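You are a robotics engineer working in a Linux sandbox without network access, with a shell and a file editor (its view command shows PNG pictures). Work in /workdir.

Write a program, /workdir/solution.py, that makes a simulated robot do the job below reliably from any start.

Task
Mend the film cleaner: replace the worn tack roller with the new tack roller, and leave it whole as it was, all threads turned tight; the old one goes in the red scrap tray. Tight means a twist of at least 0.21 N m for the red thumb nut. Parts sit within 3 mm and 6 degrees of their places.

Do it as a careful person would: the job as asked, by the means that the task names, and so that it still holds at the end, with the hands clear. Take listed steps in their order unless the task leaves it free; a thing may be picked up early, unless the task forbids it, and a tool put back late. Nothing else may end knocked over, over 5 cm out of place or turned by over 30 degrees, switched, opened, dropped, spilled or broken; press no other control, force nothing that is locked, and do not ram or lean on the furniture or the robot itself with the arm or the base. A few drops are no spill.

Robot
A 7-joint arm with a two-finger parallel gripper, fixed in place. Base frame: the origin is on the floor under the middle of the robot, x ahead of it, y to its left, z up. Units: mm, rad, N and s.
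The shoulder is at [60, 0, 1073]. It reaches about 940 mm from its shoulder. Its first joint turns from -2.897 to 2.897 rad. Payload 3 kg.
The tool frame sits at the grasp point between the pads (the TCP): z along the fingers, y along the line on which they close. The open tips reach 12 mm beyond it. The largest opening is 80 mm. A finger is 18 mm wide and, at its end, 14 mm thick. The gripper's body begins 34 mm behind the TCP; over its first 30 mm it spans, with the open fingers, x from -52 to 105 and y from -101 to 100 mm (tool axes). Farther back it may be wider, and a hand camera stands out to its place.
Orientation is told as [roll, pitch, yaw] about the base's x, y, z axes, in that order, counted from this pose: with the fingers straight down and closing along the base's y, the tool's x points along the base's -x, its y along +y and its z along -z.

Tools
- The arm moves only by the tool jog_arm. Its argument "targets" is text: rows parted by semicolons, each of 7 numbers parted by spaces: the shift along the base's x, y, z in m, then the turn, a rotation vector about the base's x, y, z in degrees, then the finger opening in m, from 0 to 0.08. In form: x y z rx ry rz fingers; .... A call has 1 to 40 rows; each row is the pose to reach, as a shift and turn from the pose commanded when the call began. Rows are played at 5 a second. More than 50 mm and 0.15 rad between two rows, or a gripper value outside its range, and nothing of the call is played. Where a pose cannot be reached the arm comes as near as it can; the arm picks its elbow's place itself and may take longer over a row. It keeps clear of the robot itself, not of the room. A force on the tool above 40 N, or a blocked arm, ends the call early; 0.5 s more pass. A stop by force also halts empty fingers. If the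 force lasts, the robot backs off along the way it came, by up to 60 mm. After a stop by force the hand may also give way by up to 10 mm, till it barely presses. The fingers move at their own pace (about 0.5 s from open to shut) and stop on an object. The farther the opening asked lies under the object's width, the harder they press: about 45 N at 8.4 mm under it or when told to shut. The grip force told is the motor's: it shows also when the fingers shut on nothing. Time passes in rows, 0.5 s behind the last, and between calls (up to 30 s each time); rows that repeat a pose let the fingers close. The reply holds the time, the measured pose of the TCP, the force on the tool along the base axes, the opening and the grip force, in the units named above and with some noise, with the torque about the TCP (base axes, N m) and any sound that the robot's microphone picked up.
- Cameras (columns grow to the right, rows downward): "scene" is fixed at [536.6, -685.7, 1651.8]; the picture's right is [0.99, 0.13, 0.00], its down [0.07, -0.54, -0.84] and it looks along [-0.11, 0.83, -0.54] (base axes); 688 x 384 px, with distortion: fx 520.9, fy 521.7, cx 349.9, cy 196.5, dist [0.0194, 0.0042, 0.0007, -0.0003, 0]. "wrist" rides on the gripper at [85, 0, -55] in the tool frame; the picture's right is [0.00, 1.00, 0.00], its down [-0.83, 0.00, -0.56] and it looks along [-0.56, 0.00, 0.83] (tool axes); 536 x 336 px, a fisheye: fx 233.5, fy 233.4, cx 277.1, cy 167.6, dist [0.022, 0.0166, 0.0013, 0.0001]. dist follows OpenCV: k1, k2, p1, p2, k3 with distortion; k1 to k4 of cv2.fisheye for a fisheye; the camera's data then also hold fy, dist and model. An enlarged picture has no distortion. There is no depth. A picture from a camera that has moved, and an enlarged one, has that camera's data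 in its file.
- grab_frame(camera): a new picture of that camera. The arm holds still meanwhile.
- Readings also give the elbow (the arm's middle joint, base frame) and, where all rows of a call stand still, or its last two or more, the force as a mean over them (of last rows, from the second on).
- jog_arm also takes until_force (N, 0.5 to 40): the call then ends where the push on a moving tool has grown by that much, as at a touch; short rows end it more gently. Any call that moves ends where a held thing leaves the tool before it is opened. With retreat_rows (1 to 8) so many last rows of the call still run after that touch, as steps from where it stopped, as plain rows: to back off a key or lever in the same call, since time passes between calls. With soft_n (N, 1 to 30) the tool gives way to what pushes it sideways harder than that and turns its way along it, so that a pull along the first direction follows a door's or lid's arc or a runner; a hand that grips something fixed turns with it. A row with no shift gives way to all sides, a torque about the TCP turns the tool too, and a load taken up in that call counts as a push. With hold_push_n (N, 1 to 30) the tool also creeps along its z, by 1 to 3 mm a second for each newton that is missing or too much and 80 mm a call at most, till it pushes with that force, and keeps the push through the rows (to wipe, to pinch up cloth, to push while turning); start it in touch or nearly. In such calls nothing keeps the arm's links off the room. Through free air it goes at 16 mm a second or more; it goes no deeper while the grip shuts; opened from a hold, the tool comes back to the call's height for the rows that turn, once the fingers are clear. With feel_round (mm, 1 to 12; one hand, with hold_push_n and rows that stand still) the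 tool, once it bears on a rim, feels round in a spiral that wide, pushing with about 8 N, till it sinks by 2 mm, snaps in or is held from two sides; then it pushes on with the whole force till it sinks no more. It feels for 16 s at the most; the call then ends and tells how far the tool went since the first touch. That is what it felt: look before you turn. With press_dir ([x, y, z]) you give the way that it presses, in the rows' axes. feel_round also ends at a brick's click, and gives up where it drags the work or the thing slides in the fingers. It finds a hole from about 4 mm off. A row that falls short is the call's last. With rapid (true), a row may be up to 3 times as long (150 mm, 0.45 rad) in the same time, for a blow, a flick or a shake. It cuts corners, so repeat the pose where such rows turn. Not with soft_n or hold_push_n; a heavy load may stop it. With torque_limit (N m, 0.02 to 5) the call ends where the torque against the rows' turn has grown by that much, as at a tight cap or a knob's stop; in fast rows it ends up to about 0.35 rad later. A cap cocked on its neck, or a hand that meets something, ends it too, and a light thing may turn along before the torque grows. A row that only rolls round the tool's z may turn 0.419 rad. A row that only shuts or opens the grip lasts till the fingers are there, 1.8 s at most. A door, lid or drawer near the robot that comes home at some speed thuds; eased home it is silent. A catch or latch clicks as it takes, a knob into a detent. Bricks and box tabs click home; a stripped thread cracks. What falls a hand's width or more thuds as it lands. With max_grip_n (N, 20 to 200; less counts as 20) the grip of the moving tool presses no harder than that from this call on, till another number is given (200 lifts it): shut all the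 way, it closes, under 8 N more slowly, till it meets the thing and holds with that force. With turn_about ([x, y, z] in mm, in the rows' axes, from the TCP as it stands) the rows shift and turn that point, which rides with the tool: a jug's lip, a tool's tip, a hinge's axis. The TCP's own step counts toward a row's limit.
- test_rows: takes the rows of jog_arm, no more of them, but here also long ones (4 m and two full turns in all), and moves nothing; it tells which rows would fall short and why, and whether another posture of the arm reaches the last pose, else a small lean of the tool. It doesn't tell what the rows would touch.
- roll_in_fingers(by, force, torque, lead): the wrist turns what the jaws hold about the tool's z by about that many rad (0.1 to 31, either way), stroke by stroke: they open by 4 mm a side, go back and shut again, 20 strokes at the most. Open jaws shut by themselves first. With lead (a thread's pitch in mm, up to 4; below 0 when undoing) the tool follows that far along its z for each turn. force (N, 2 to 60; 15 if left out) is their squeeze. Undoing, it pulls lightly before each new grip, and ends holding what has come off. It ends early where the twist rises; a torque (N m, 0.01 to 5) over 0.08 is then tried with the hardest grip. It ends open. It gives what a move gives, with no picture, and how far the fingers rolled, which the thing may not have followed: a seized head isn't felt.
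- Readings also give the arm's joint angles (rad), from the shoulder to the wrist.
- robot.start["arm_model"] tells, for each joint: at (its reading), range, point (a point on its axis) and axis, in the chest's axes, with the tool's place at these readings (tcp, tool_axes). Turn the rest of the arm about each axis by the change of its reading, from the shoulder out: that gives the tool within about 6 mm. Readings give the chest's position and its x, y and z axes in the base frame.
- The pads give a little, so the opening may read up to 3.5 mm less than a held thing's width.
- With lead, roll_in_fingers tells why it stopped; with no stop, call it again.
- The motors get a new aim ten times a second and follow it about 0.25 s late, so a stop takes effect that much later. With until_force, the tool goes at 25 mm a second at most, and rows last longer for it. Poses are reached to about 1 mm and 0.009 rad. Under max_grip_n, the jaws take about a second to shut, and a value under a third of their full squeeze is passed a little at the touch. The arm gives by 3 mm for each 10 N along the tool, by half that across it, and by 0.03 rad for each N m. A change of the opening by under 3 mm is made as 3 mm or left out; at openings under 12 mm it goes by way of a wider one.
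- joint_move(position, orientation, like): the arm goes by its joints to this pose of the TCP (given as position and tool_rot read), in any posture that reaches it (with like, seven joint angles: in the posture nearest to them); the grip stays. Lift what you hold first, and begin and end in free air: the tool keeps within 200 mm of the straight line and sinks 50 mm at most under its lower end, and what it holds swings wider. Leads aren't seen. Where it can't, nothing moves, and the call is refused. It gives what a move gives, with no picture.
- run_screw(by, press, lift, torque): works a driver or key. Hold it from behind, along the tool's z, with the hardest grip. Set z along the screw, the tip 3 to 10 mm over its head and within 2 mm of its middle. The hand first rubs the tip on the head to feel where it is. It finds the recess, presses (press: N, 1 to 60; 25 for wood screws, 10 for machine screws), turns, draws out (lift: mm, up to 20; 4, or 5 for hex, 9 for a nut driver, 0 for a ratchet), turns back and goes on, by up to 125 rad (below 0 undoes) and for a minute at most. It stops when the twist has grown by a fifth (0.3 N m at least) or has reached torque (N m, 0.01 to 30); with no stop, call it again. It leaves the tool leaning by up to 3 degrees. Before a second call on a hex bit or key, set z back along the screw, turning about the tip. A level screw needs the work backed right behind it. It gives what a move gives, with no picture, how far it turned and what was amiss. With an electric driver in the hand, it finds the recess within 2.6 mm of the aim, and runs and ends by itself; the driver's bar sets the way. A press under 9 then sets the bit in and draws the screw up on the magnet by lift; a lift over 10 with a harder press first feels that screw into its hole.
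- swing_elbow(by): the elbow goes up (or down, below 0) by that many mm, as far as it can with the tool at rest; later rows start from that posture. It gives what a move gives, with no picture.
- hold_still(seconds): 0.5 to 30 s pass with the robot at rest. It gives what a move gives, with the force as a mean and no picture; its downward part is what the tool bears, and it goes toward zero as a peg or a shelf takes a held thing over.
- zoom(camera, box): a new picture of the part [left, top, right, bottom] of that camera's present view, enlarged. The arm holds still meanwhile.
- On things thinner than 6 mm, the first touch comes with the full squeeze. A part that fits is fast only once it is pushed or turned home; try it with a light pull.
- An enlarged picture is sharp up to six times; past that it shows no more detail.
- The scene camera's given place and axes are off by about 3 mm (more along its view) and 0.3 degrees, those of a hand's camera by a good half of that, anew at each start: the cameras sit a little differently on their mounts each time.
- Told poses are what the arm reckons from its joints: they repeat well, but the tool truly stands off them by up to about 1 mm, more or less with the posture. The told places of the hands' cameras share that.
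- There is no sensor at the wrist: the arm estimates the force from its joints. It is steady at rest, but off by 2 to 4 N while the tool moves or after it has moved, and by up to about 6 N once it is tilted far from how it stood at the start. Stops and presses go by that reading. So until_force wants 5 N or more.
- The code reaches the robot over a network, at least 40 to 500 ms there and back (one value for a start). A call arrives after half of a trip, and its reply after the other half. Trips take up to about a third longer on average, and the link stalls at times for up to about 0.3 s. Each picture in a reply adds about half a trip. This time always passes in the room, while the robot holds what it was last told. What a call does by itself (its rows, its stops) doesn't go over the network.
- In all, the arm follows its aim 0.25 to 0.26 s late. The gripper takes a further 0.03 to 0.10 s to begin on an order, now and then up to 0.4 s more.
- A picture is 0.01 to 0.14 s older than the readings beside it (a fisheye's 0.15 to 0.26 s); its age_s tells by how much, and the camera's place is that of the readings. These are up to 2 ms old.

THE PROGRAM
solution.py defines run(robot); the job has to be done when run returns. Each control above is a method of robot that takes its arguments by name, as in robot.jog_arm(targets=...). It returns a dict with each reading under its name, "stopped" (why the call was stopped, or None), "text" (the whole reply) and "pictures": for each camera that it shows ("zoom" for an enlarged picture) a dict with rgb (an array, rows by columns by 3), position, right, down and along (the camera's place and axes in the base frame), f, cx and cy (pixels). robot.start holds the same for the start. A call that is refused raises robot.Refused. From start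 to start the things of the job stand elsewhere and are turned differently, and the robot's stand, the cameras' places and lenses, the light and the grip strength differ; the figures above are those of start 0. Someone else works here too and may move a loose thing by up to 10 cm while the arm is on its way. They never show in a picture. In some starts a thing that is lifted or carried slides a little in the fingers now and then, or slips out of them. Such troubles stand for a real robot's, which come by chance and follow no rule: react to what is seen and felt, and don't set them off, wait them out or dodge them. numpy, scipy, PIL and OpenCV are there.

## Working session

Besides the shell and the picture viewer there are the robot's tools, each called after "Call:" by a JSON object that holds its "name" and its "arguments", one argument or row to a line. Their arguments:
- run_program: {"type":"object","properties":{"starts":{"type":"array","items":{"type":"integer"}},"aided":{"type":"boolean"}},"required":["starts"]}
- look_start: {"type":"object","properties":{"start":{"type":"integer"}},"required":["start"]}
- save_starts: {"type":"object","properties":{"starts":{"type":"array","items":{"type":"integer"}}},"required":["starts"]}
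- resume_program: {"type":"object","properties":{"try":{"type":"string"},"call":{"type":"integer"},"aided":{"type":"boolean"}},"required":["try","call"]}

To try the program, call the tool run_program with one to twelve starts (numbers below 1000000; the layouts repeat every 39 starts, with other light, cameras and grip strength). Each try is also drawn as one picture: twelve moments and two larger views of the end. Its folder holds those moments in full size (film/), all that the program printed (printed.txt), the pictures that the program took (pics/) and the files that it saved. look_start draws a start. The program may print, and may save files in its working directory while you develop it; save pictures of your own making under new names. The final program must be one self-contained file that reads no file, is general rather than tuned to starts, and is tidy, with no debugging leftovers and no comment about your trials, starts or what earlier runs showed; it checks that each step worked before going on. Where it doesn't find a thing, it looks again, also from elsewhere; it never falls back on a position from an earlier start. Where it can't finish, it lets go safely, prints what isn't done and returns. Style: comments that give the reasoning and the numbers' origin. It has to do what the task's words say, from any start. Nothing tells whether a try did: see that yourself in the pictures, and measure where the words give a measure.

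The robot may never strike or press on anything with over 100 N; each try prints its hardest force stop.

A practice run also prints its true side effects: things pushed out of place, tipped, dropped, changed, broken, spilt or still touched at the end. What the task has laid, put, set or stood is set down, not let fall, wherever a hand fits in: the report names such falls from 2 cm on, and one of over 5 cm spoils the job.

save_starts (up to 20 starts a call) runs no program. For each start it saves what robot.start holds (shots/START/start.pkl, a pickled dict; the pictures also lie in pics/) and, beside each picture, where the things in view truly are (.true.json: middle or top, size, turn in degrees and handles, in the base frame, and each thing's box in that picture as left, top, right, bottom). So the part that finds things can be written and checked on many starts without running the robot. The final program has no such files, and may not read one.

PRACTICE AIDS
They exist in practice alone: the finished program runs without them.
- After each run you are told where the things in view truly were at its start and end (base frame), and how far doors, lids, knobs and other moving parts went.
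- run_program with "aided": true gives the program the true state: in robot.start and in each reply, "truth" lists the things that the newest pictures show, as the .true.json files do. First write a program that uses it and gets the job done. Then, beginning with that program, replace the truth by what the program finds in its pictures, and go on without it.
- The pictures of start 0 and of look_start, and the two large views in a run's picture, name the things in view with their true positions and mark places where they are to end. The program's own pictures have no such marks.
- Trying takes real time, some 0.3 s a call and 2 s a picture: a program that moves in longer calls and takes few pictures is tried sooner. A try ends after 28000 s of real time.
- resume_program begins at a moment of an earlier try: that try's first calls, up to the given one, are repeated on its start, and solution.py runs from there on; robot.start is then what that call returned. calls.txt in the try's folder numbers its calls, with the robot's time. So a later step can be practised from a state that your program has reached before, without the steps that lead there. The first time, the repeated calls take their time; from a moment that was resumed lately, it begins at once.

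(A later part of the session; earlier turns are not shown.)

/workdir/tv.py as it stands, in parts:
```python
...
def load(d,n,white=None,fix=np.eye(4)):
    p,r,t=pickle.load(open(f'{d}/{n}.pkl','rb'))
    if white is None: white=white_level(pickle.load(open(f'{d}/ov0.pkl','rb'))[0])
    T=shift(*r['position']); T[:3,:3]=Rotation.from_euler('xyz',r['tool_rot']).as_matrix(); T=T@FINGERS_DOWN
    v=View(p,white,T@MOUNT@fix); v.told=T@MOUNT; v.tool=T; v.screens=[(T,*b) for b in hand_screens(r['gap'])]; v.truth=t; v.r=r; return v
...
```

```bash
cd /workdir; cat src/d_arm.py; cat src/z_dev.py; cat lib.py; cat ed.py; cat lg2.py
```

```text
# ======================================================================================
# The arm
# ======================================================================================


class Mishap(Exception):
    """A step did not work out."""


def hand_boxes(gap):
    """The hand as boxes in the tool frame: the four of the fingers first. From the robot's
    description and from pictures of it."""
    y = gap / 2
    return [((-9, y, -6), (9, y + 15, 12)), ((-9, -y - 15, -6), (9, -y, 12)),
            ((-11, y + 3, -37), (11, y + 26, -9)), ((-11, -y - 26, -37), (11, -y - 3, -9)),
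            ((-20, -101, -113), (20, 101, -34)),  # body
            ((-52, -17, -85), (-29, 17, -46)),  # the box on its back
            ((76, -13, -86), (110, 13, -50)), ((45, -9, -135), (90, 9, -86)),  # the camera and its strut
            ((-50, -90, -250), (50, 60, -113))]  # flange, wrist and its knob


def surface(boxes, spacing=8.0):
    """Points on the faces of boxes."""
    points = []
    for low, high in boxes:
        spans = (np.linspace(a, b, int(np.ceil((b - a) / spacing)) + 1) for a, b in zip(low, high))
        grid = np.stack(np.meshgrid(*spans), axis=-1).reshape(-1, 3)
        points.append(grid[box_distance(grid, low, high) > -1e-6])
    return np.vstack(points)


def tool_at(point, yaw, pitch=0.0):
    """The hand above a point, its camera toward `yaw`. A pitch lifts the camera's side."""
    return level(point, yaw + np.pi) @ FINGERS_DOWN @ turn(y=pitch)


class Arm:
    def __init__(self, robot):
        self.robot = robot
        start = robot.start
        self.shoulder = start["chest position"] + np.dot(start["arm_model"]["point"][0], start["chest axes"])
        self.mount = MOUNT
        self.opening = 80.0  # the one asked for
        self.held = None  # the part in the jaws
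        self.grasp = None  # its pose in the tool frame
        self.note(start)

    def note(self, reply):
        self.reply = reply
        self.pose = shift(*reply["position"])
        self.pose[:3, :3] = Rotation.from_euler("xyz", reply["tool_rot"]).as_matrix() @ FINGERS_DOWN[:3, :3]
        self.gap = reply["finger_gap"]
        return reply

    def bearing(self, point):
        return np.arctan2(*(point - self.shoulder)[1::-1])

    def inward(self, pose):
        """The level direction from a pose toward the robot."""
        return unit((self.shoulder - place(pose)) * (1, 1, 0))

    def split(self, pose):
        """An orientation as the fingers' lean from straight down, the yaw, and the wrist's twist.

        The last joint turns 164 degrees each way from a yaw 45 degrees left of the arm's
        bearing; the yaw is counted on from there, so no move runs through the joint's end.
        """
        axis = np.cross(UP, -pose[:3, 2])
        lean = unit(axis) * np.arctan2(np.linalg.norm(axis), -pose[2, 2])
        middle = self.bearing(place(pose)) + 45 * DEG
        # With the elbow swung out the hand turns even farther; the joint's reading tells which way.
        as_now = np.allclose(pose[:3, :3], self.pose[:3, :3], atol=0.15)
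        about = -45 * DEG - self.reply["joint angles"][6] if as_now else 0.0
        twist = (heading(turn(*-lean) @ pose @ FINGERS_DOWN) - middle - about + np.pi) % (2 * np.pi) - np.pi + about
        return lean, middle + twist, twist

    def wrist(self, pose):
        """By the arm's model the wrist lies 207 mm behind the TCP and 88 mm toward the shoulder."""
        flange = place(pose) - 207 * pose[:3, 2]
        return flange - 88 * unit(np.cross(pose[:3, 2], np.cross(flange - self.shoulder, pose[:3, 2])))

    def reaches(self, pose):
        """The model lets the wrist be 212 to 719 mm from the shoulder."""
        return 230 < np.linalg.norm(self.wrist(pose) - self.shoulder) < 709

    def twist(self, pose):
        """How far the last joint is from the middle of its range."""
        return abs(self.split(pose)[2])

    def raise_elbow(self):
        """The arm eases its last joint by swinging the elbow out, and may leave it there."""
        if abs(self.reply["joint angles"][2]) > 0.7 and self.twist(self.pose) < 120 * DEG:
            with contextlib.suppress(self.robot.Refused):
                self.note(self.robot.swing_elbow(by=100))
            self.feel_hold()

    def line(self, start, end, step=30.0):
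        """Rows from one pose to another, starting and ending gently."""
        (lean0, yaw0, _), (lean1, yaw1, _) = self.split(start), self.split(end)
        way = place(end) - place(start)
        count = max(np.linalg.norm(way) / step, (np.linalg.norm(lean1 - lean0) + abs(yaw1 - yaw0)) / 0.14)
        count = int(count * np.pi / 2) + 1
        shares = (1 - np.cos(np.pi * np.arange(1, count + 1) / count)) / 2
        return [shift(*(place(start) + way * s)) @ turn(*(lean0 + (lean1 - lean0) * s))
                @ turn(z=yaw0 + (yaw1 - yaw0) * s) @ FINGERS_DOWN for s in shares]

    def play(self, poses, **options):
        """Plays rows, counted from the measured pose. Gives why they were stopped, or None."""
        start = self.pose
        for first in range(0, len(poses), 40):
            rows = [(*(place(pose) - place(start)) / 1000, *rotvec(pose @ inverse(start)) / DEG, self.opening / 1000)
                    for pose in poses[first:first + 40]]
            targets = "; ".join(" ".join(f"{value:.6f}" for value in row) for row in rows)
            stopped = self.note(self.robot.jog_arm(targets=targets, **options))["stopped"]
            self.feel_hold()
            if stopped:
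                return stopped
            start = poses[:first + 40][-1]
        return None

    def feel_hold(self):
        """The pads give up to 3.5 mm; jaws that are closer than that have lost the part."""
        if self.held and self.gap < self.held.width - 5:
            part, self.held = self.held, None
            part.lost_at = self.pose @ self.grasp
            raise Mishap(f"the {part.name} is not in the fingers")

    def go(self, *targets, step=30.0):
        """Straight lines through free air. Where it is stopped, the arm goes three rows back."""
        rows = []
        for target in targets:
            rows += self.line(rows[-1] if rows else self.pose, target, step)
        if self.play(rows):
            reached = np.argmin([np.linalg.norm(place(row) - place(self.pose)) for row in rows])
            self.play(self.line(self.pose, rows[max(reached - 3, 0)]))
            raise Mishap("the arm met something on its way")
        if "out of reach" in self.reply["text"] and np.linalg.norm(place(self.pose) - place(targets[-1])) > 8:
            raise Mishap("the arm does not reach the place")

    def creep(self, way, step, force, sway=(0.0, 0.0), frame=np.eye(4)):
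        """Moves in short rows until the push has grown by `force`; tells whether it has.

        With `sway` the hand swings that far along the frame's x and y meanwhile, slowly and
        out of step, so that a part that is a little off comes to its opening by and by.
        """
        count = int(np.ceil(np.linalg.norm(way) / step)) or 1
        rows = []
        for k in range(1, count + 1):
            swing = np.multiply(sway, np.sin(2 * np.pi * k / np.array([14, 10]))) * min(1, (count - k) / 3)
            rows.append(shift(*(np.multiply(way, k / count) + frame[:3, :2] @ swing)) @ self.pose)
        return self.play(rows, until_force=force) is not None

    def settle(self, target, points=((0, 0, 0),), within=0.3):
        """Trims the pose until points of the tool frame stand over their places.

        The joints stick a little and then jump, so only about half of each error is taken.
        """
        for _ in range(10):
            miss = np.linalg.norm((moved(self.pose, points) - moved(target, points))[:, :2], axis=1).max()
            if miss < within:
                break
            error = inverse(self.pose) @ target
            self.play([self.pose @ nudge(0.55 * np.r_[place(error), rotvec(error)])] * 2)
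        if miss > 3:
            raise Mishap("the arm does not come to the place")

    def fingers(self, opening):
        self.opening = min(opening, 80.0)
        self.play([self.pose] * 4)

    def roll(self, **how):
        reply = self.note(self.robot.roll_in_fingers(**how))
        self.opening = min(self.gap, 80.0)
        return reply

    def look(self):
        """A picture from the hand. It is up to 0.26 s old, so the arm first comes to rest.

        The camera's pose is reckoned from the tool's reading: then what is seen is in the
        arm's own coordinates, and the error of the arm's reckoning drops out.
        """
        self.note(self.robot.hold_still(seconds=0.5))
        self.feel_hold()
        picture = self.robot.grab_frame(camera="wrist")["pictures"]["wrist"]
        margin = np.array([4, 0, 2])
        screens = [(self.pose, low - margin, high + margin) for low, high in hand_boxes(self.gap + 1)[:5]]
        return View(picture, self.pose @ self.mount, screens)

    def look_from_afar(self):
        return View(self.robot.grab_frame(camera="scene")["pictures"]["scene"])




# ---- dev wrapper
import pickle, time, traceback, os
np.set_printoptions(precision=2, suppress=True, linewidth=200)
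_log = open('log.txt', 'a'); _S = dict(n=0, pic=0, job=None, truth={}, depth=0)
def L(*a):
    j = _S['job']; t = j.arm.reply['t'] if j else 0
    _log.write(f"{t:7.1f} #{_S['n']} " + ' ' * _S['depth'] + ' '.join(str(x) for x in a) + '\n'); _log.flush()
def uv(p):
    j = _S['job']; m = inverse(j.frame) @ p if j and j.frame is not None else p
    if m[2, 2] < -0.3: m = m @ FINGERS_DOWN @ turn(z=np.pi)
    return '(%.1f %.1f %.1f|r%.1f p%.1f y%.1f)' % (*place(m), *Rotation.from_matrix(m[:3, :3]).as_euler('xyz', degrees=True))
class Spy:
    def __init__(s, robot): s.robot = robot; s.start = robot.start; s.Refused = robot.Refused
    def __getattr__(s, name):
        def call(**k):
            _S['n'] += 1; r = getattr(s.robot, name)(**k)
            for t in r.get('truth') or []:
                if 'centre' in t and (t['name'].split()[0] in ('new', 'worn', 'white', 'yellow', 'red')):
                    _S['truth'].setdefault(_S['n'], []).append(t)
            extra = [l for l in r['text'].split('\n') if any(w in l for w in ('sound', 'heard', 'out of reach', 'thud'))]
            if r.get('stopped') or extra or name in ('roll_in_fingers', 'swing_elbow'):
                L('>', name, {a: b for a, b in k.items() if a != 'targets'}, (r.get('stopped') or '').replace('the force on the tool changed by as much as was asked','FORCE')[:60].split(';')[0], extra, r.get('force'), r.get('finger_gap'), r.get('fingers rolled', ''), 'z', r.get('position', [0] * 3)[2], 'j3,7', r.get('joint angles', [0] * 7)[2::4], r['text'].split('\n')[0][:100] if name == 'swing_elbow' else '', r.get('t'))
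            return r
        return call
def tr(part):
    j = _S['job']; T = _S['truth'].get(max(_S['truth'], default=0), []); key = dict(left='red th', right='red th', bridge='yellow', scrap='red sc').get(part.name.split()[0], part.name.split()[0])
    return ['T(%.0f %.0f %.0f y%.0f t%s)' % (*moved(inverse(j.frame), t['centre']), t['yaw'] - heading(j.frame) / DEG, t.get('tilt')) for t in T if t['name'].startswith(key)] or ''
def wrap(cls, name, after=None):
    f = getattr(cls, name)
    def g(self, *a, **k):
        if not after: L(name, *[x.name if isinstance(x, Part) else uv(x) if isinstance(x, np.ndarray) and x.shape == (4, 4) else '' for x in a])
        _S['depth'] += 1
        try: r = f(self, *a, **k)
        except Mishap as e: L('!!', name, e); raise
        finally: _S['depth'] -= 1
        if after: L(name, *after(self, r, *a))
        return r
    setattr(cls, name, g)
for n in 'drag pick lift_out park set_down unscrew screw_on tighten scrap put_in line_up search recover get_clear'.split(): wrap(Job, n)
wrap(Job, 'spot', lambda j, r, p, *a: (p.name, r, r and uv(p.pose), _S.get('share'), 'n', _S.pop('fits', 0), tr(p)))
wrap(Job, 'seated', lambda j, r, p, *a: (p.name, r, uv(_S['pose']), _S['share'], tr(p)))
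wrap(Job, 'on_machine', lambda j, r, p, *a: (p.name, r is not None and uv(r), _S['share'], 'n', _S.pop('fits', 0), tr(p)))
wrap(Job, 'in_tray', lambda j, r, p, *a: (p.name, r, uv(_S['pose']), _S['share'], tr(p)))
wrap(Job, 'inspect', lambda j, r, *a: (uv(j.arm.pose @ j.arm.grasp), _S['share'], 'n', _S.pop('fits', 0), 'hold', np.round(place(inverse(j.arm.grasp)), 1), 'tool', uv(j.arm.pose), tr(j.arm.held)))
wrap(Job, 'close_on', lambda j, r, p, *a: (p.name, j.arm.gap, j.arm.reply['grip_force'], uv(j.arm.pose)))
wrap(Job, 'slide_in', lambda j, r, *a: (r,)); wrap(Job, 'slip_over', lambda j, r, *a: (r,))
wrap(Job, 'measure_machine', lambda j, r: (place(j.frame), heading(j.frame) / DEG, _S['share'], place(j.arm.mount @ inverse(MOUNT)), tr(j.bar)))
wrap(Arm, 'settle', lambda a, r, t, *x: (uv(a.pose), 'want', uv(t), 'j3', a.reply['joint angles'][2]))
wrap(Bench, 'plan_pick', lambda b, r, *a: (uv(r[0] @ r[1]), r[2]) if r else (r,)); wrap(Bench, 'plan_drag', lambda b, r, *a: (uv(r[0]), place(r[1])))
wrap(Bench, 'plan_scrapping', lambda b, r, *a: (uv(r[0]), uv(r[0] @ r[1])))
wrap(Bench, 'route', lambda b, r, *a: (len(r), '%.0f' % (min(r[0][2, 3], r[-2][2, 3]) - b.frame[2, 3]), uv(r[-1])))
_fit = fit
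def fit(*a, **k):
    r = _fit(*a, **k); _S['share'] = (round(float(r[1]), 2), round(float(r[2]), 2)); _S['pose'] = r[0]; _S['fits'] = _S.get('fits', 0) + 1; return r
_look = Arm.look
def look(self):
    v = _look(self); j = _S['job']; n = _S['n']
    pickle.dump(dict(picture=v.picture, pose=v.pose, screens=v.screens, tool=self.pose, frame=j.frame, grasp=self.grasp, held=self.held and self.held.name), open(f'v{n:04d}.pkl', 'wb'))
    return v
Arm.look = look
def dump(j):
    d = dict(frame=j.frame, mount=j.arm.mount, opening=j.arm.opening, held=j.arm.held and j.arm.held.name, grasp=j.arm.grasp, n=_S['n'], shoulder=j.arm.shoulder,
             parts=[(p.pose, p.seat, p.lost_at, j.seats.get(p)) for p in j.parts], bench={k: v for k, v in vars(j.bench).items() if k in ('clutter', 'open_table', 'floor')})
    pickle.dump(d, open(f"state{_S['n']:04d}.pkl", 'wb'))
_bring = Job.bring
def bring(self, part, put):
    dump(self); L('=====', part.name); return _bring(self, part, put)
Job.bring = bring
_init = Job.__init__
def init(self, robot):
    _init(self, robot); _S['job'] = self
Job.__init__ = init
_run = run
def run(robot):
    t0 = time.time()
    try: _run(Spy(robot))
    finally: L('end; real', int(time.time() - t0), 'cpu', int(time.process_time()))
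import glob,pickle,sys,os,re
exec(''.join(open(f).read() for f in sorted(glob.glob('/workdir/src/[a-f]_*.py'))))
np.set_printoptions(precision=2, suppress=True, linewidth=200)
def lview(f):
    d=pickle.load(open(f,'rb')); return View(d['picture'],d['pose'],d['screens']),d
def lstate(run,i=0):
    return pickle.load(open(sorted(glob.glob(run+'/state*.pkl'))[i],'rb'))
def toimg(a):  # grid[u,v] -> picture with v up
    return np.ascontiguousarray(np.swapaxes(a,0,1)[::-1])
def draw(v,solids,pose,s=2,crop=None,col=(0,255,0),im=None):
    if im is None: im=cv2.resize(v.picture['rgb'],None,fx=s,fy=s,interpolation=cv2.INTER_CUBIC)
    eye=moved(inverse(pose),place(v.pose))
    for so in solids:
        for q in v.project(moved(pose,outline(so,eye)[0])):
            if q[0]>=0: cv2.circle(im,tuple(np.round(((q+.5)*s-.5)*16).astype(int)),12,col,-1,cv2.LINE_AA,4)
    return im if crop is None else im[crop[1]*s:crop[3]*s,crop[0]*s:crop[2]*s]
def sheet(ims,cols,out='pics/v.png',w=None):
    if w: ims=[cv2.resize(i,(w,int(w*i.shape[0]/i.shape[1])),interpolation=cv2.INTER_AREA) for i in ims]
    h=max(i.shape[0] for i in ims); w=max(i.shape[1] for i in ims); W=np.zeros((h*((len(ims)+cols-1)//cols),w*cols,3),np.uint8)
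    for k,i in enumerate(ims): W[h*(k//cols):h*(k//cols)+i.shape[0],w*(k%cols):w*(k%cols)+i.shape[1]]=i
    cv2.imwrite(out,W[...,::-1])
def shares(views,solids,pose,reach=1.2):
    out=[]
    for v in views:
        row=[]
        for n,pts,nor,pix in find_edges(v,solids,pose,reach):
            m=np.sum(moved(inverse(v.pose)@pose,pts)*nor,axis=1)/np.hypot(0.2,0.35*pix)
            row.append('%d/%d/%d'%((np.abs(m)<3).sum(),len(m),n))
        out.append(row)
    return out
def drawe(v,solids,pose,reach,s=4,crop=None):
    im=draw(v,solids,pose,s,col=(0,255,255))
    for n,pts,nor,pix in find_edges(v,solids,pose,reach):
        c=moved(inverse(v.pose)@pose,pts); c=c-nor*np.sum(c*nor,axis=1)[:,None]
        for q in v.project(moved(v.pose,c)):
            if q[0]>=0: cv2.circle(im,tuple(np.round(((q+.5)*s-.5)*16).astype(int)),24,(255,0,255),-1,cv2.LINE_AA,4)
    if crop is None:
        q=v.project(moved(pose,np.vstack([x.corners for x in solids]))); q=q[q[:,0]>=0]
        crop=[max(int(a),0) for a in (*(q.min(0)-12),*(q.max(0)+12))]
    return im[crop[1]*s:crop[3]*s,crop[0]*s:crop[2]*s]
class FakeRobot:
    class Refused(Exception): pass
    def __init__(s,k): s.start=pickle.load(open(f'/workdir/shots/{k%39}/start.pkl','rb'))
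def fromstate(run,n):
    d=pickle.load(open(f'{run}/state{n:04d}.pkl','rb')); j=Job(FakeRobot(int(run.split('start')[-1])))
    j.frame = d['frame']; a = j.arm; a.mount = d['mount']; a.opening = d['opening']; a.grasp = d['grasp']; a.shoulder = d['shoulder']
    for p, (pose, seat, lost, s) in zip(j.parts, d['parts']):
        p.pose, p.seat, p.lost_at = pose, seat, lost
        if s is not None: j.seats[p] = s
        if p.name == d['held']: a.held = p
    j.bench = Bench(a, j.frame, j.parts); vars(j.bench).update(d['bench']); return j
def sub(f,a,b,n=1):
    f='/workdir/src/'+f; s=open(f).read()
    assert s.count(a)>=1, ('missing',a[:60])
    assert n==0 or s.count(a)==n, ('count',s.count(a),a[:60])
    open(f,'w').write(s.replace(a,b))
def between(f,a,b,new):
    f='/workdir/src/'+f; s=open(f).read()
    assert s.count(a)==1,('count',s.count(a),a)
    i=s.index(a); j=s.index(b,i+len(a)) if b else len(s)
    open(f,'w').write(s[:i]+new+s[j:])
import sys,glob,re
for f in sorted(glob.glob(f'runs/{sys.argv[1]}_*/log.txt')):
    L=open(f).read().split('\n')
    ev=[re.sub(r'\s+',' ',l)[:130] for l in L if ('!!' in l or ' search ' in l or ' drag ' in l or 'False' in l or 'blocked' in l or 'limit at' in l or 'crack' in l)]
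    out=[];last=None
    for e in ev:
        key=re.sub(r'!! \S+','',e)
        if key!=last: out.append(e)
        last=key
    print(f.split('/')[1],L[-2][:40],len(out))
    for e in out[:int(sys.argv[2]) if len(sys.argv)>2 else 6]: print('     ',e)
```

```bash
cd /workdir; cat src/a_geometry.py src/b_parts.py; cat q7.py
```

```text
"""Replaces the film cleaner's worn tack roller.

The worn roller lies lowest in two slotted posts, under the white adhesive roll and a bridge
bar that two thumb nuts hold down. So nuts, bar and roll come off and are laid on the table,
the worn roller goes into the tray, and the machine is built up again on the new one.

Everything is placed by fitting the parts' outlines to the hand camera's pictures. Each step
is checked by the jaws' width, the force or a picture, and is started over when it has failed.
"""

import collections
import contextlib
import copy
import itertools

import cv2
import numpy as np
from scipy import ndimage
from scipy.optimize import least_squares
from scipy.spatial import ConvexHull
from scipy.spatial.transform import Rotation

# ======================================================================================
# Poses: 4 x 4 matrices, lengths in mm, angles in rad.
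# ======================================================================================

UP = np.array([0.0, 0.0, 1.0])
DEG = np.pi / 180
# The tool's axes at tool_rot = 0, from the robot's description.
FINGERS_DOWN = np.diag([-1.0, 1.0, -1.0, 1.0])


def shift(x=0.0, y=0.0, z=0.0):
    pose = np.eye(4)
    pose[:3, 3] = x, y, z
    return pose


def turn(x=0.0, y=0.0, z=0.0):
    """The turn given by a rotation vector."""
    pose = np.eye(4)
    pose[:3, :3] = cv2.Rodrigues(np.array([x, y, z], float))[0]
    return pose


def nudge(step):
    """A small change of pose: three shifts, then a rotation vector."""
    return shift(*step[:3]) @ turn(*step[3:])


def inverse(pose):
    return np.linalg.inv(pose)


def moved(pose, points):
    return np.asarray(points, float) @ pose[:3, :3].T + pose[:3, 3]


def place(pose):
    return pose[:3, 3].copy()


def rotvec(pose):
    return Rotation.from_matrix(pose[:3, :3]).as_rotvec()


def heading(pose):
    return np.arctan2(pose[1, 0], pose[0, 0])


def level(point, yaw=0.0):
    return shift(*point) @ turn(z=yaw)


def at_height(pose, z):
    return shift(z=z - pose[2, 3]) @ pose


def raised(pose, by):
    return shift(z=by) @ pose


def tilt(pose):
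    """The angle between a pose's z and straight up."""
    return np.arccos(np.clip(pose[2, 2], -1, 1))


def unit(vectors):
    return vectors / np.maximum(np.linalg.norm(vectors, axis=-1, keepdims=True), 1e-9)


def box_distance(points, low, high):
    """Distance from points to a box along the axes; below 0 inside it."""
    out = np.maximum(np.asarray(low) - points, points - np.asarray(high))
    return np.linalg.norm(np.maximum(out, 0), axis=-1) + np.minimum(out.max(axis=-1), 0)


def box_between(eye, points, low, high):
    """Which of the points the box hides from the eye (the slab test)."""
    way = points - eye
    way = np.where(np.abs(way) < 1e-9, 1e-9, way)
    a, b = (np.asarray(low) - eye) / way, (np.asarray(high) - eye) / way
    enter, leave = np.minimum(a, b).max(axis=-1), np.maximum(a, b).min(axis=-1)
    return (enter < leave) & (enter < 1) & (leave > 0)


# ======================================================================================
# The parts. Sizes are measured from pictures of them. A part's frame lies in its middle,
# x along its length, z up.
# ======================================================================================


class Solid:
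    """A convex piece of a part, with the hue that sets it off. A hole is a flat disc.

    `cover` is a box inside it: what lies behind that is hidden for sure.
    """

    def __init__(self, corners, hue, hole=False):
        self.corners, self.hue, self.hole = corners, hue, hole
        self.middle = (corners.min(axis=0) + corners.max(axis=0)) / 2
        self.cover = corners.min(axis=0) + 1.2, corners.max(axis=0) - 1.2

    def shifted(self, *step):
        return Solid(self.corners + step, self.hue, self.hole)


def slab(half, rounding):
    """Corners of a box whose edges are rounded."""
    signs = np.array(list(itertools.product((-1, 1), repeat=3)))
    arc = unit(np.array(list(itertools.product((0, 1), repeat=3))[1:], float))
    return (signs[:, None] * (np.subtract(half, rounding) + rounding * arc)).reshape(-1, 3)


def lathe(*rings):
    """Corners of a round body about z, from pairs of radius and height."""
    a = np.linspace(0, 2 * np.pi, 48, endpoint=False)
    return np.vstack([np.c_[r * np.cos(a), r * np.sin(a), np.full(48, z)] for r, z in rings])


def basin(*rims):
    """Corners of a tray, from each rim's half length, half width, corner radius and height."""
    rings = [(lathe((r, z)), (x - r, y - r, 0)) for x, y, r, z in rims]
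    return np.vstack([ring + np.sign(ring + 1e-6) * half for ring, half in rings])


class Part:
    """A loose thing: its looks, and where it was last known to be (base frame).

    `marks` are its patches of colour seen from above, as colour, x, half length and half
    width. `width` is what the jaws read on it.
    """

    def __init__(self, name, kind, half, width, solids, marks):
        self.name, self.kind, self.half, self.width = name, kind, np.array(half, float), width
        self.solids, self.marks = solids, marks
        self.pose = None
        self.seat = None  # its place in the machine, while it is there
        self.lost_at = None  # where it slipped from the fingers

    def looks(self, pose):
        """The solids that show at a pose: a nut's boss does only when the nut has tumbled."""
        return [NUT_HEAD, NUT_BOSS] if self.kind == "nut" and tilt(pose) > 30 * DEG else self.solids

    def bottom(self, pose):
        """The height of its lowest point at a pose."""
        solids = [NUT_HEAD, NUT_BOSS] if self.kind == "nut" else self.solids
        return min(moved(pose, solid.corners)[:, 2].min() for solid in solids)


def roller(name, colour, hue, block_hue="dark"):
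    """A drum of 34 mm between two black bearing blocks of 36 x 36 x 12 mm."""
    drum = Solid(lathe((16.3, -74.8), (17, -74.1), (17, 74.1), (16.3, 74.8))[:, ::-1], hue)
    # The gaps at the drum's ends are as black as the blocks: no edge of a block shows there.
    drum.cover = (-79, -15.8, -15.8), (79, 15.8, 15.8)
    block = Solid(slab((6, 18, 18), 1.6), block_hue)
    return Part(name, "roller", (91, 18, 18), 33.5, [drum, block.shifted(-83, 0, 0), block.shifted(83, 0, 0)],
                [(colour, 0, 65, 13), ("dark", -84, 6, 15), ("dark", 84, 6, 15)])


# A nut's red head has 12 lobes of mean radius 14.65 mm. The brass boss lies under it.
NUT_HEAD = Solid(lathe((13.25, -2.9), (14.65, -1.5), (14.65, 7.1), (13.25, 8.5)), "red")
NUT_BOSS = Solid(lathe((9, -8.5), (9, -2.9)), "yellow")


def thumb_nut(name):
    hole = Solid(lathe((4.1, 8.5)), "any", True)
    return Part(name, "nut", (15, 15, 8.5), 29.2, [NUT_HEAD, hole], [("red", 0, 11, 11)])


def nut_on_table(lean):
    """A nut's pose over a point of the table when it leans toward x: 0 upright, pi upside down."""
    pose = turn(y=lean)
    return raised(pose, -thumb_nut("").bottom(pose))


def bridge_bar():
    hole = Solid(lathe((5.1, 6)), "yellow", True)
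    return Part("bridge bar", "bar", (130, 20, 6), 39.8,
                [Solid(slab((130, 20, 6), 1.1), "yellow"), hole.shifted(-STUD, 0, 0), hole.shifted(STUD, 0, 0)],
                [("yellow", 0, 128, 18)])


def scrap_tray():
    shell = Solid(basin((111, 51, 8, -15), (115, 55, 10, 13), (115, 55, 10, 15)), "red")
    return Part("scrap tray", "tray", (115, 55, 15), None, [shell], [("red", 0, 112, 52)])


# The machine's frame lies on the table under the middle of the rollers, x along them and y
# away from the robot. Heights of the parts' middles when they are in place:
TACK_SEAT, ROLL_SEAT, BAR_SEAT, NUT_SEAT = 61.0, 97.0, 121.8, 136.5
STUD, STUD_TOP, POST_TOP = 112.0, 140.0, 115.5
THREAD_PITCH, THREAD_LENGTH = 1.25, 7.0  # the studs are M8; a nut runs 7 mm on them
# The top of the whole machine, by which it is found.
MACHINE_TOP = [bridge_bar().solids[0].shifted(0, 0, BAR_SEAT)] + [
    solid.shifted(x, 0, NUT_SEAT) for x in (-STUD, STUD) for solid in thumb_nut("").solids]
# Base with its lugs, feed plates, the posts with the rollers and the bar, and the two nuts.
MACHINE_BOXES = [((-137, -77, 0), (137, 77, 26)), ((-155, -12, 0), (155, 12, 12)),
                 ((-77, -82, 0), (77, 82, 47)), ((-131, -33, 0), (131, 33, 129)),
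                 ((-128, -16, 0), (-96, 16, 146)), ((96, -16, 0), (128, 16, 146))]


import glob,re,numpy as np
num=lambda s:[float(x) for x in re.findall(r'-?\d+\.?\d*',s)]
seen={}
for f in sorted(glob.glob('runs/04[0789]*/log.txt')+glob.glob('runs/039*/log.txt')):
    k=int(f.split('start')[1].split('/')[0])%39; L=open(f).read().split('\n'); part=None; P={}
    for i,l in enumerate(L):
        if '=====' in l: part=l.split('===== ')[1].split()[0]
        if 'set_down (' in l and part not in P: P[part]=[round(x) for x in np.array(num(l[l.index('('):]))[[0,1,5]]]
    new=[l for l in L if 'spot new' in l and 'True' in l][0]
    seen[k]=(P,[round(x) for x in np.array(num(new[new.index('('):]))[[0,1,5]]])
for k,(P,new) in sorted(seen.items()): print(k,'new',new,*[f"{n[0]}{P.get(n)}" for n in ('left','right','bridge','white')])
```

```bash
cd /workdir; ls runs/051_start605 runs/052_start605 2>/dev/null | head -40; cat runs/051_start605/printed.txt; ls runs/051_start605/pics | head -100 | tr '\n' ' '; ls runs | grep 052
```

```text
runs/051_start605:
calls.txt
film
film.png
pics
printed.txt
solution.py

runs/052_start605:
calls.txt
film
film.png
log.txt
pics
printed.txt
solution.py
state0037.pkl
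state0056.pkl
state0085.pkl
state0102.pkl
state0120.pkl
state0147.pkl
state0212.pkl
state0253.pkl
state0287.pkl
state0341.pkl
v0004.pkl
v0007.pkl
v0010.pkl
v0013.pkl
v0016.pkl
v0019.pkl
v0022.pkl
v0025.pkl
v0028.pkl
v0031.pkl
v0034.pkl
v0037.pkl
v0046.pkl
v0049.pkl
Done: take off the left thumb nut.
Done: take off the right thumb nut.
Done: take off the bridge bar.
Trying again: something lies where the white adhesive roll was to go.
Done: take off the white adhesive roll.
Done: lay the worn tack roller in the tray.
Trying again: there is no free place for the new tack roller.
Trying again: there is no free place for the new tack roller.
Trying again: there is no free place for the new tack roller.
Trying again: there is no free place for the new tack roller.
Trying again: there is no free place for the new tack roller.
Trying again: there is no free place for the new tack roller.
Trying again: there is no free place for the new tack roller.
Trying again: there is no free place for the new tack roller.
Stopped: the new tack roller could not be brought to its place. Not done: put in the new tack roller; put in the white adhesive roll; put in the bridge bar; tighten the left thumb nut; tighten the right thumb nut.
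000_scene.json 000_scene.png 000_wrist.json 000_wrist.png 002_scene.json 002_scene.png 004_wrist.json 004_wrist.png 008_wrist.json 008_wrist.png 011_wrist.json 011_wrist.png 016_wrist.json 016_wrist.png 020_wrist.json 020_wrist.png 024_wrist.json 024_wrist.png 028_wrist.json 028_wrist.png 032_wrist.json 032_wrist.png 036_wrist.json 036_wrist.png 039_wrist.json 039_wrist.png 043_wrist.json 043_wrist.png 047_wrist.json 047_wrist.png 066_wrist.json 066_wrist.png 069_wrist.json 069_wrist.png 077_wrist.json 077_wrist.png 090_wrist.json 090_wrist.png 093_wrist.json 093_wrist.png 100_wrist.json 100_wrist.png 111_wrist.json 111_wrist.png 114_wrist.json 114_wrist.png 122_wrist.json 122_wrist.png 129_wrist.json 129_wrist.png 133_wrist.json 133_wrist.png 140_wrist.json 140_wrist.png 149_wrist.json 149_wrist.png 161_wrist.json 161_wrist.png 165_wrist.json 165_wrist.png 167_wrist.json 167_wrist.png 170_wrist.json 170_wrist.png 177_wrist.json 177_wrist.png 181_wrist.json 181_wrist.png 185_wrist.json 185_wrist.png 052_start600
052_start605
052_start606
052_start608
052_start609
052_start611
```

```bash
cd /workdir; grep -n "j3" runs/052_start608/log.txt | cut -c1-230 | head -60
```

```text
7:   70.5 #38  settle (-111.9 0.2 183.4|r0.2 p0.0 y-42.5) want (-112.0 0.0 182.5|r0.0 p0.0 y-42.3) j3 0.279
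8:   75.3 #40  > roll_in_fingers {'by': -31, 'force': 20, 'lead': -1.25}  [] [-0.6, -0.1, 0.6] 44.8 -15.708 z 884.8 j3,7 [0.763, -3.604]  140.5
9:  140.5 #41  > roll_in_fingers {'by': -31, 'force': 20, 'lead': -1.25}  [] [0.6, -0.4, 1.1] 44.8 -15.708 z 888.4 j3,7 [0.759, -3.625]  214.8
10:  214.8 #42  > roll_in_fingers {'by': -31, 'force': 20, 'lead': -1.25} it has come off its thread and is still held [] [-1.2, -0.5, 0.0] 28.7 -6.283 z 894.7 j3,7 [0.819, -3.594]  246.2
17:  259.3 #51   > jog_arm {'until_force': 7} stopped in row 14: FORCE [] [-0.2, -0.8, 1.5] 28.3  z 753.8 j3,7 [0.536, -2.246]  262.6
19:  269.1 #55  > swing_elbow {'by': 100}  ['out of reach, approached as far as the arm can: row 1'] [-0.7, -0.6, 0.0] 39.5  z 914.3 j3,7 [0.806, -2.351] t: 269.9 269.9
23:  271.0 #58  > swing_elbow {'by': 100}  ['out of reach, approached as far as the arm can: row 1'] [-0.6, -0.5, 0.0] 39.5  z 914.3 j3,7 [0.806, -2.351] t: 272.2 272.2
25:  280.1 #59  settle (112.0 0.3 183.4|r-0.2 p0.0 y-64.1) want (112.0 0.0 182.5|r0.0 p0.0 y-64.1) j3 0.321
26:  284.8 #61  > roll_in_fingers {'by': -31, 'force': 20, 'lead': -1.25}  [] [0.0, 0.1, 0.0] 45.5 -15.708 z 885.7 j3,7 [0.642, -3.636]  352.4
27:  352.4 #62  > roll_in_fingers {'by': -31, 'force': 20, 'lead': -1.25}  [] [-0.6, -0.4, -0.2] 45.5 -15.708 z 888.4 j3,7 [0.656, -3.649]  427.4
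28:  427.4 #63  > roll_in_fingers {'by': -31, 'force': 20, 'lead': -1.25} it has come off its thread and is still held [] [-0.2, -1.1, -1.0] 29.4 -6.283 z 894.5 j3,7 [0.688, -3.649]  459.4
35:  472.6 #72   > jog_arm {'until_force': 7} stopped in row 14: FORCE [] [-0.9, -0.5, 1.0] 29.0  z 754.3 j3,7 [0.454, -2.714]  475.9
41:  490.2 #79  > swing_elbow {'by': 100}  ['out of reach, approached as far as the arm can: row 1'] [0.0, -0.3, 0.1] 53.9  z 914.8 j3,7 [2.522, -1.976] t: 491.7 491.7
42:  496.3 #84  settle (29.7 -0.2 162.3|r0.2 p-0.1 y-0.1) want (30.0 -0.0 162.3|r0.0 p0.0 y-0.0) j3 2.388
44:  501.8 #87  > jog_arm {'until_force': 15} stopped in row 14: the held thing left the tool [] [-1.1, -1.2, -1.3] 0.0  z 896.7 j3,7 [2.224, -2.169]  504.9
48:  507.3 #89   > swing_elbow {'by': 100}  ['out of reach, approached as far as the arm can: row 1'] [0.4, -0.7, 0.1] 0.0  z 940.0 j3,7 [2.456, -1.967] t: 508.6 508.6
50:  513.4 #91   > swing_elbow {'by': 100}  ['out of reach, approached as far as the arm can: row 1'] [0.5, -0.5, -1.1] 0.0  z 929.6 j3,7 [2.461, -0.312] t: 514.8 514.8
51:  515.9 #94   > swing_elbow {'by': 100}  ['out of reach, approached as far as the arm can: row 1'] [0.3, -0.9, -0.9] 0.0  z 929.7 j3,7 [2.461, -0.314] t: 516.9 516.9
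53:  518.8 #96   > swing_elbow {'by': 100}  ['out of reach, approached as far as the arm can: row 1'] [-0.5, -0.5, -0.1] 0.0  z 929.7 j3,7 [2.44, -0.389] t: 519.8 519.8
56:  520.9 #99  > swing_elbow {'by': 100}  ['out of reach, approached as far as the arm can: row 1'] [0.7, -0.3, -0.3] 0.0  z 929.5 j3,7 [2.609, -0.319] t: 522.1 522.1
58:  527.2 #101  > swing_elbow {'by': 100}  ['out of reach, approached as far as the arm can: row 1'] [-0.1, 0.0, -0.9] 53.9  z 914.6 j3,7 [2.536, -1.969] t: 528.4 528.4
59:  535.0 #108  settle (30.2 0.4 162.0|r-0.1 p-0.1 y-0.1) want (30.2 0.6 162.4|r-0.0 p-0.1 y0.0) j3 2.356
63:  545.3 #114  > swing_elbow {'by': 100}  ['out of reach, approached as far as the arm can: row 1'] [-1.4, -0.7, -2.5] 39.5  z 903.7 j3,7 [2.531, -1.995] t: 547.0 547.0
65:  552.5 #116  > swing_elbow {'by': 100}  ['out of reach, approached as far as the arm can: row 1'] [-0.6, -0.5, -3.3] 39.5  z 780.4 j3,7 [2.168, -2.978] t: 553.4 553.4
68:  555.6 #120   > jog_arm {'until_force': 7} stopped in row 15: FORCE [] [-0.9, -0.8, -1.1] 39.5  z 755.1 j3,7 [2.1, -3.046]  559.1
69:  563.1 #123  > swing_elbow {'by': 100}  ['out of reach, approached as far as the arm can: row 1'] [-0.6, -0.2, 0.0] 49.7  z 799.9 j3,7 [2.19, -2.93] t: 564.3 564.3
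71:  566.8 #125  > swing_elbow {'by': 100}  [] [0.0, -1.5, 0.0] 49.7  z 915.1 j3,7 [2.016, -2.114] t: 568.5 568.5
75:  569.6 #128  > swing_elbow {'by': 100}  ['out of reach, approached as far as the arm can: row 1'] [-0.2, -1.3, 0.1] 49.7  z 915.0 j3,7 [2.121, -1.991] t: 571.0 571.0
77:  575.1 #130  > swing_elbow {'by': 100}  ['out of reach, approached as far as the arm can: row 1'] [-1.2, -1.5, 0.2] 46.5  z 917.9 j3,7 [2.44, -1.663] t: 576.1 576.1
78:  578.2 #132  settle (2.8 0.4 128.6|r0.1 p-13.1 y-0.0) want (3.0 -0.0 129.0|r0.0 p-13.0 y-0.0) j3 2.375
82:  592.4 #138  > swing_elbow {'by': 100}  ['out of reach, approached as far as the arm can: row 1'] [-1.3, -1.3, -1.6] 33.2  z 908.3 j3,7 [2.487, -1.653] t: 594.0 594.0
84:  599.1 #140  > swing_elbow {'by': 100}  ['out of reach, approached as far as the arm can: row 1'] [0.0, -1.1, -2.2] 33.2  z 782.9 j3,7 [2.684, -0.962] t: 600.3 600.3
87:  602.5 #144   > jog_arm {'until_force': 7} stopped in row 13: FORCE [] [-1.8, -1.5, 1.4] 33.2  z 758.3 j3,7 [2.625, -1.087]  605.7
88:  609.9 #147  > swing_elbow {'by': 100}  ['out of reach, approached as far as the arm can: row 1'] [0.7, -1.5, -0.4] 43.0  z 803.3 j3,7 [2.463, -1.045] t: 610.8 610.8
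90:  613.1 #149  > swing_elbow {'by': 100}  ['out of reach, approached as far as the arm can: row 1'] [0.5, -1.1, -0.4] 43.0  z 915.0 j3,7 [2.402, -0.789] t: 614.0 614.0
94:  615.0 #152  > swing_elbow {'by': 100}  ['out of reach, approached as far as the arm can: row 1'] [0.4, -1.1, -0.4] 43.0  z 915.0 j3,7 [2.402, -0.789] t: 616.4 616.4
96:  620.3 #154  > swing_elbow {'by': 100}  ['out of reach, approached as far as the arm can: row 1'] [-1.1, -0.5, -0.6] 47.2  z 917.8 j3,7 [2.435, -1.667] t: 621.3 621.3
97:  622.9 #155  settle (2.9 0.0 92.8|r0.0 p-13.1 y-0.1) want (3.0 -0.0 93.0|r0.0 p-13.0 y-0.0) j3 2.375
101:  641.2 #162  > swing_elbow {'by': 100}  ['out of reach, approached as far as the arm can: row 1'] [-0.5, -2.3, -3.4] 33.6  z 908.0 j3,7 [2.402, -1.7] t: 642.6 642.6
103:  647.1 #164  > swing_elbow {'by': 100}  ['out of reach, approached as far as the arm can: row 1'] [0.2, -2.0, -2.6] 33.6  z 914.5 j3,7 [2.15, -2.347] t: 648.1 648.1
107:  650.4 #169  > swing_elbow {'by': 100}  ['out of reach, approached as far as the arm can: row 1'] [-0.6, -0.8, -2.3] 33.6  z 914.8 j3,7 [2.199, -2.285] t: 652.1 652.1
109:  652.1 #170  > jog_arm {}  ['out of reach, approached as far as the arm can: row 34 (row 34: joint 1 at its end (1 is at the shoulder); short by 4.0 mm and 0.087 rad)'] [-0.5, -0.9, -2.7] 33.2  z 832.2 j3,7 [1.546, -0.061]  6
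110:  659.7 #171  > jog_arm {}  ['out of reach, approached as far as the arm can: row 4 (row 4: joint 1 at its end (1 is at the shoulder); short by 13.0 mm and 0.017 rad)'] [-0.7, -2.0, -2.4] 33.2  z 827.6 j3,7 [1.555, -0.023]  66
113:  661.0 #172  > jog_arm {'until_force': 30}  ['out of reach, approached as far as the arm can: row 21 (row 21: joint 1 at its end (1 is at the shoulder); short by 5.0 mm and 0.0 rad)'] [-1.2, -1.9, -3.5] 33.2  z 925.4 j3,7 [1.
115:  665.8 #173  > swing_elbow {'by': 100}  ['out of reach, approached as far as the arm can: row 1'] [-1.3, -2.0, -3.4] 33.2  z 925.3 j3,7 [1.613, -0.014] t: 666.8 666.8
117:  675.3 #175  > swing_elbow {'by': 100}  [] [-0.7, -2.0, -2.0] 33.2  z 914.8 j3,7 [1.74, -2.899] t: 676.5 676.5
121:  678.8 #180  > swing_elbow {'by': 100}  [] [0.3, -2.0, -2.1] 33.2  z 914.9 j3,7 [1.958, -2.628] t: 681.0 681.0
123:  684.3 #182  > swing_elbow {'by': 100}  ['out of reach, approached as far as the arm can: row 1'] [0.5, -1.0, -2.4] 33.2  z 804.1 j3,7 [2.065, -2.574] t: 685.2 685.2
125:  687.9 #186   > jog_arm {'until_force': 7} stopped in row 15: FORCE [] [-0.6, -0.6, -2.8] 33.6  z 762.3 j3,7 [2.047, -2.573]  691.5
126:  695.6 #189   > swing_elbow {'by': 100}  ['out of reach, approached as far as the arm can: row 1'] [-1.0, -1.8, 0.3] 43.4  z 807.0 j3,7 [2.039, -2.562] t: 696.6 696.6
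128:  698.9 #191   > swing_elbow {'by': 100}  ['out of reach, approached as far as the arm can: row 1'] [-1.7, -2.2, -0.1] 43.4  z 915.5 j3,7 [2.175, -2.353] t: 700.2 700.2
134:  701.3 #194  > swing_elbow {'by': 100}  ['out of reach, approached as far as the arm can: row 1'] [-1.5, -1.9, -0.2] 43.4  z 915.3 j3,7 [2.175, -2.354] t: 703.0 703.0
136:  709.1 #196  > swing_elbow {'by': 100}  ['out of reach, approached as far as the arm can: row 1'] [-0.2, -1.5, -0.3] 43.4  z 914.9 j3,7 [2.803, -1.225] t: 710.8 710.8
139:  711.9 #199  > swing_elbow {'by': 100}  ['out of reach, approached as far as the arm can: row 1'] [0.2, -1.5, -0.1] 43.4  z 915.1 j3,7 [2.801, -1.225] t: 713.7 713.7
141:  716.6 #201  > swing_elbow {'by': 100}  ['out of reach, approached as far as the arm can: row 1'] [-1.2, -0.8, -0.2] 55.6  z 802.9 j3,7 [2.78, -1.424] t: 717.7 717.7
142:  721.6 #206  settle (-251.6 144.3 47.2|r0.0 p0.3 y-6.1) want (-251.6 144.5 47.4|r0.0 p0.0 y-6.2) j3 2.681
147:  728.5 #210    > swing_elbow {'by': 100}  ['out of reach, approached as far as the arm can: row 1'] [-0.3, -1.4, -3.1] 36.0  z 773.5 j3,7 [2.705, -1.471] t: 730.1 730.1
149:  735.0 #212    > swing_elbow {'by': 100}  ['out of reach, approached as far as the arm can: row 1'] [-0.4, -0.8, -3.8] 36.0  z 783.1 j3,7 [2.789, -1.213] t: 736.2 736.2
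152:  738.4 #216     > jog_arm {'until_force': 7} stopped in row 15: FORCE [] [-2.6, -1.9, -0.2] 36.0  z 757.8 j3,7 [2.505, -1.405]  742.0
153:  745.9 #219    > swing_elbow {'by': 100}  ['out of reach, approached as far as the arm can: row 1'] [-0.2, -1.3, 0.1] 44.1  z 802.6 j3,7 [2.789, -1.206] t: 747.3 747.3
```

```bash
cd /workdir; sed -n 34,43p runs/052_start608/log.txt | cut -c1-250; sed -n 72,80p runs/052_start608/calls.txt | cut -c1-1500; cat runs/051_start605/calls.txt | awk '{print $1,$2,$3,$4,$5}' | sed -n 125,160p
```

```text
  471.5 #70  set_down (15.0 -165.0 8.5|r0.0 p0.0 y90.0)
  472.6 #72   > jog_arm {'until_force': 7} stopped in row 14: FORCE [] [-0.9, -0.5, 1.0] 29.0  z 754.3 j3,7 [0.454, -2.714]  475.9
  479.8 #74  route 3 59 (15.0 -165.0 175.0|r0.0 p-20.0 y90.0)
  484.2 #77  spot right thumb nut True (14.9 -165.4 8.5|r0.0 p0.0 y-2.0) (1.0, 1.0) n 3 
  484.2 #77 ===== bridge bar
  484.2 #77 lift_out bridge bar
  484.2 #77  route 3 174 (30.0 -0.0 174.5|r0.0 p0.0 y-0.0)
  490.2 #79  > swing_elbow {'by': 100}  ['out of reach, approached as far as the arm can: row 1'] [0.0, -0.3, 0.1] 53.9  z 914.8 j3,7 [2.522, -1.976] t: 491.7 491.7
  496.3 #84  settle (29.7 -0.2 162.3|r0.2 p-0.1 y-0.1) want (30.0 -0.0 162.3|r0.0 p0.0 y-0.0) j3 2.388
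  501.8 #86  close_on bridge bar 39.5 44.2 (29.8 -0.2 129.9|r0.2 p-0.1 y-0.1)
72 475.9 s jog_arm
73 477.4 s jog_arm
74 479.8 s jog_arm
75 483.1 s jog_arm
76 484.2 s hold_still
77 484.2 s grab_frame
78 490.2 s jog_arm
79 491.7 s swing_elbow
80 492.4 s jog_arm
125 615.2 s grab_frame 
126 621.2 s jog_arm 
127 622.8 s jog_arm 
128 623.9 s jog_arm 
129 624.9 s jog_arm 
130 625.9 s jog_arm 
131 626.9 s jog_arm 
132 631.0 s jog_arm 
133 632.6 s jog_arm 
134 641.2 s jog_arm 
135 644.6 s jog_arm 
136 645.8 s hold_still 
137 645.9 s grab_frame 
138 650.6 s jog_arm 
139 651.8 s hold_still 
140 651.9 s grab_frame 
141 653.1 s hold_still 
142 653.2 s grab_frame 
143 657.1 s jog_arm 
144 658.3 s hold_still 
145 658.4 s grab_frame 
146 660.1 s jog_arm 
147 663.8 s jog_arm 
148 665.3 s jog_arm 
149 667.7 s jog_arm 
150 670.2 s jog_arm 
151 671.3 s hold_still 
152 671.4 s grab_frame 
153 681.1 s jog_arm 
154 683.0 s jog_arm 
155 684.1 s hold_still 
156 684.2 s grab_frame 
157 687.8 s jog_arm 
158 688.9 s hold_still 
159 689.0 s grab_frame 
160 689.9 s jog_arm 
```

```bash
cd /workdir; python - <<'E'
import cv2,numpy as np
r='runs/051_start605/'
ims=[cv2.imread(r+f'pics/{n}_wrist.png') for n in ('133','140','149','161')]
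W=np.vstack([np.hstack(ims[:2]),np.hstack(ims[2:])])
cv2.imwrite('pics/v.png',W)
E
ls runs/051_start605/pics | grep png | tr '\n' ' '; ls runs/051_start605/film
```

```text
000_scene.png 000_wrist.png 002_scene.png 004_wrist.png 008_wrist.png 011_wrist.png 016_wrist.png 020_wrist.png 024_wrist.png 028_wrist.png 032_wrist.png 036_wrist.png 039_wrist.png 043_wrist.png 047_wrist.png 066_wrist.png 069_wrist.png 077_wrist.png 090_wrist.png 093_wrist.png 100_wrist.png 111_wrist.png 114_wrist.png 122_wrist.png 129_wrist.png 133_wrist.png 140_wrist.png 149_wrist.png 161_wrist.png 165_wrist.png 167_wrist.png 170_wrist.png 177_wrist.png 181_wrist.png 185_wrist.png 00_0s.png
01_12s.png
02_23s.png
03_40s.png
04_54s.png
05_76s.png
06_209s.png
07_299s.png
08_444s.png
09_549s.png
10_615s.png
11_708s.png
```

```bash
cd /workdir; python - <<'E'
import cv2,numpy as np,json,glob
r='runs/051_start605/'
fs=sorted(glob.glob(r+'pics/*_wrist.png'))
for f in fs:
    d=json.load(open(f[:-3]+'json')); print(f[-13:-10],np.round(d['position']),end='; ')
ims=[cv2.imread(r+f'pics/{n}_wrist.png') for n in ('100','111','114','122','129','133')]
W=np.vstack([np.hstack(ims[:3]),np.hstack(ims[3:])])
cv2.imwrite('pics/v.png',W)
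E
```

```text
000 [ 277.  321. 1161.]; 004 [ 277.  321. 1161.]; 008 [ 504.  381. 1141.]; 011 [ 316.  560. 1146.]; 016 [ 666.  188. 1146.]; 020 [573. 323. 954.]; 024 [581. 415. 975.]; 028 [638. 293. 976.]; 032 [742. 378. 977.]; 036 [ 539.  570. 1016.]; 039 [578. 564. 976.]; 043 [507. 449. 976.]; 047 [414. 549. 976.]; 066 [502. 620. 967.]; 069 [445. 473. 836.]; 077 [429. 455. 996.]; 090 [687. 454. 968.]; 093 [583. 336. 834.]; 100 [566. 319. 995.]; 111 [657. 374. 959.]; 114 [742.  77. 835.]; 122 [704. 116. 995.]; 129 [628. 403. 980.]; 133 [268. 510. 855.]; 140 [277. 604. 855.]; 149 [268. 614. 996.]; 161 [629. 403. 981.]; 165 [740. 120. 996.]; 167 [740. 120. 996.]; 170 [858. 223. 876.]; 177 [848. 230. 996.]; 181 [380. 549. 996.]; 185 [413. 553. 859.]; 
```

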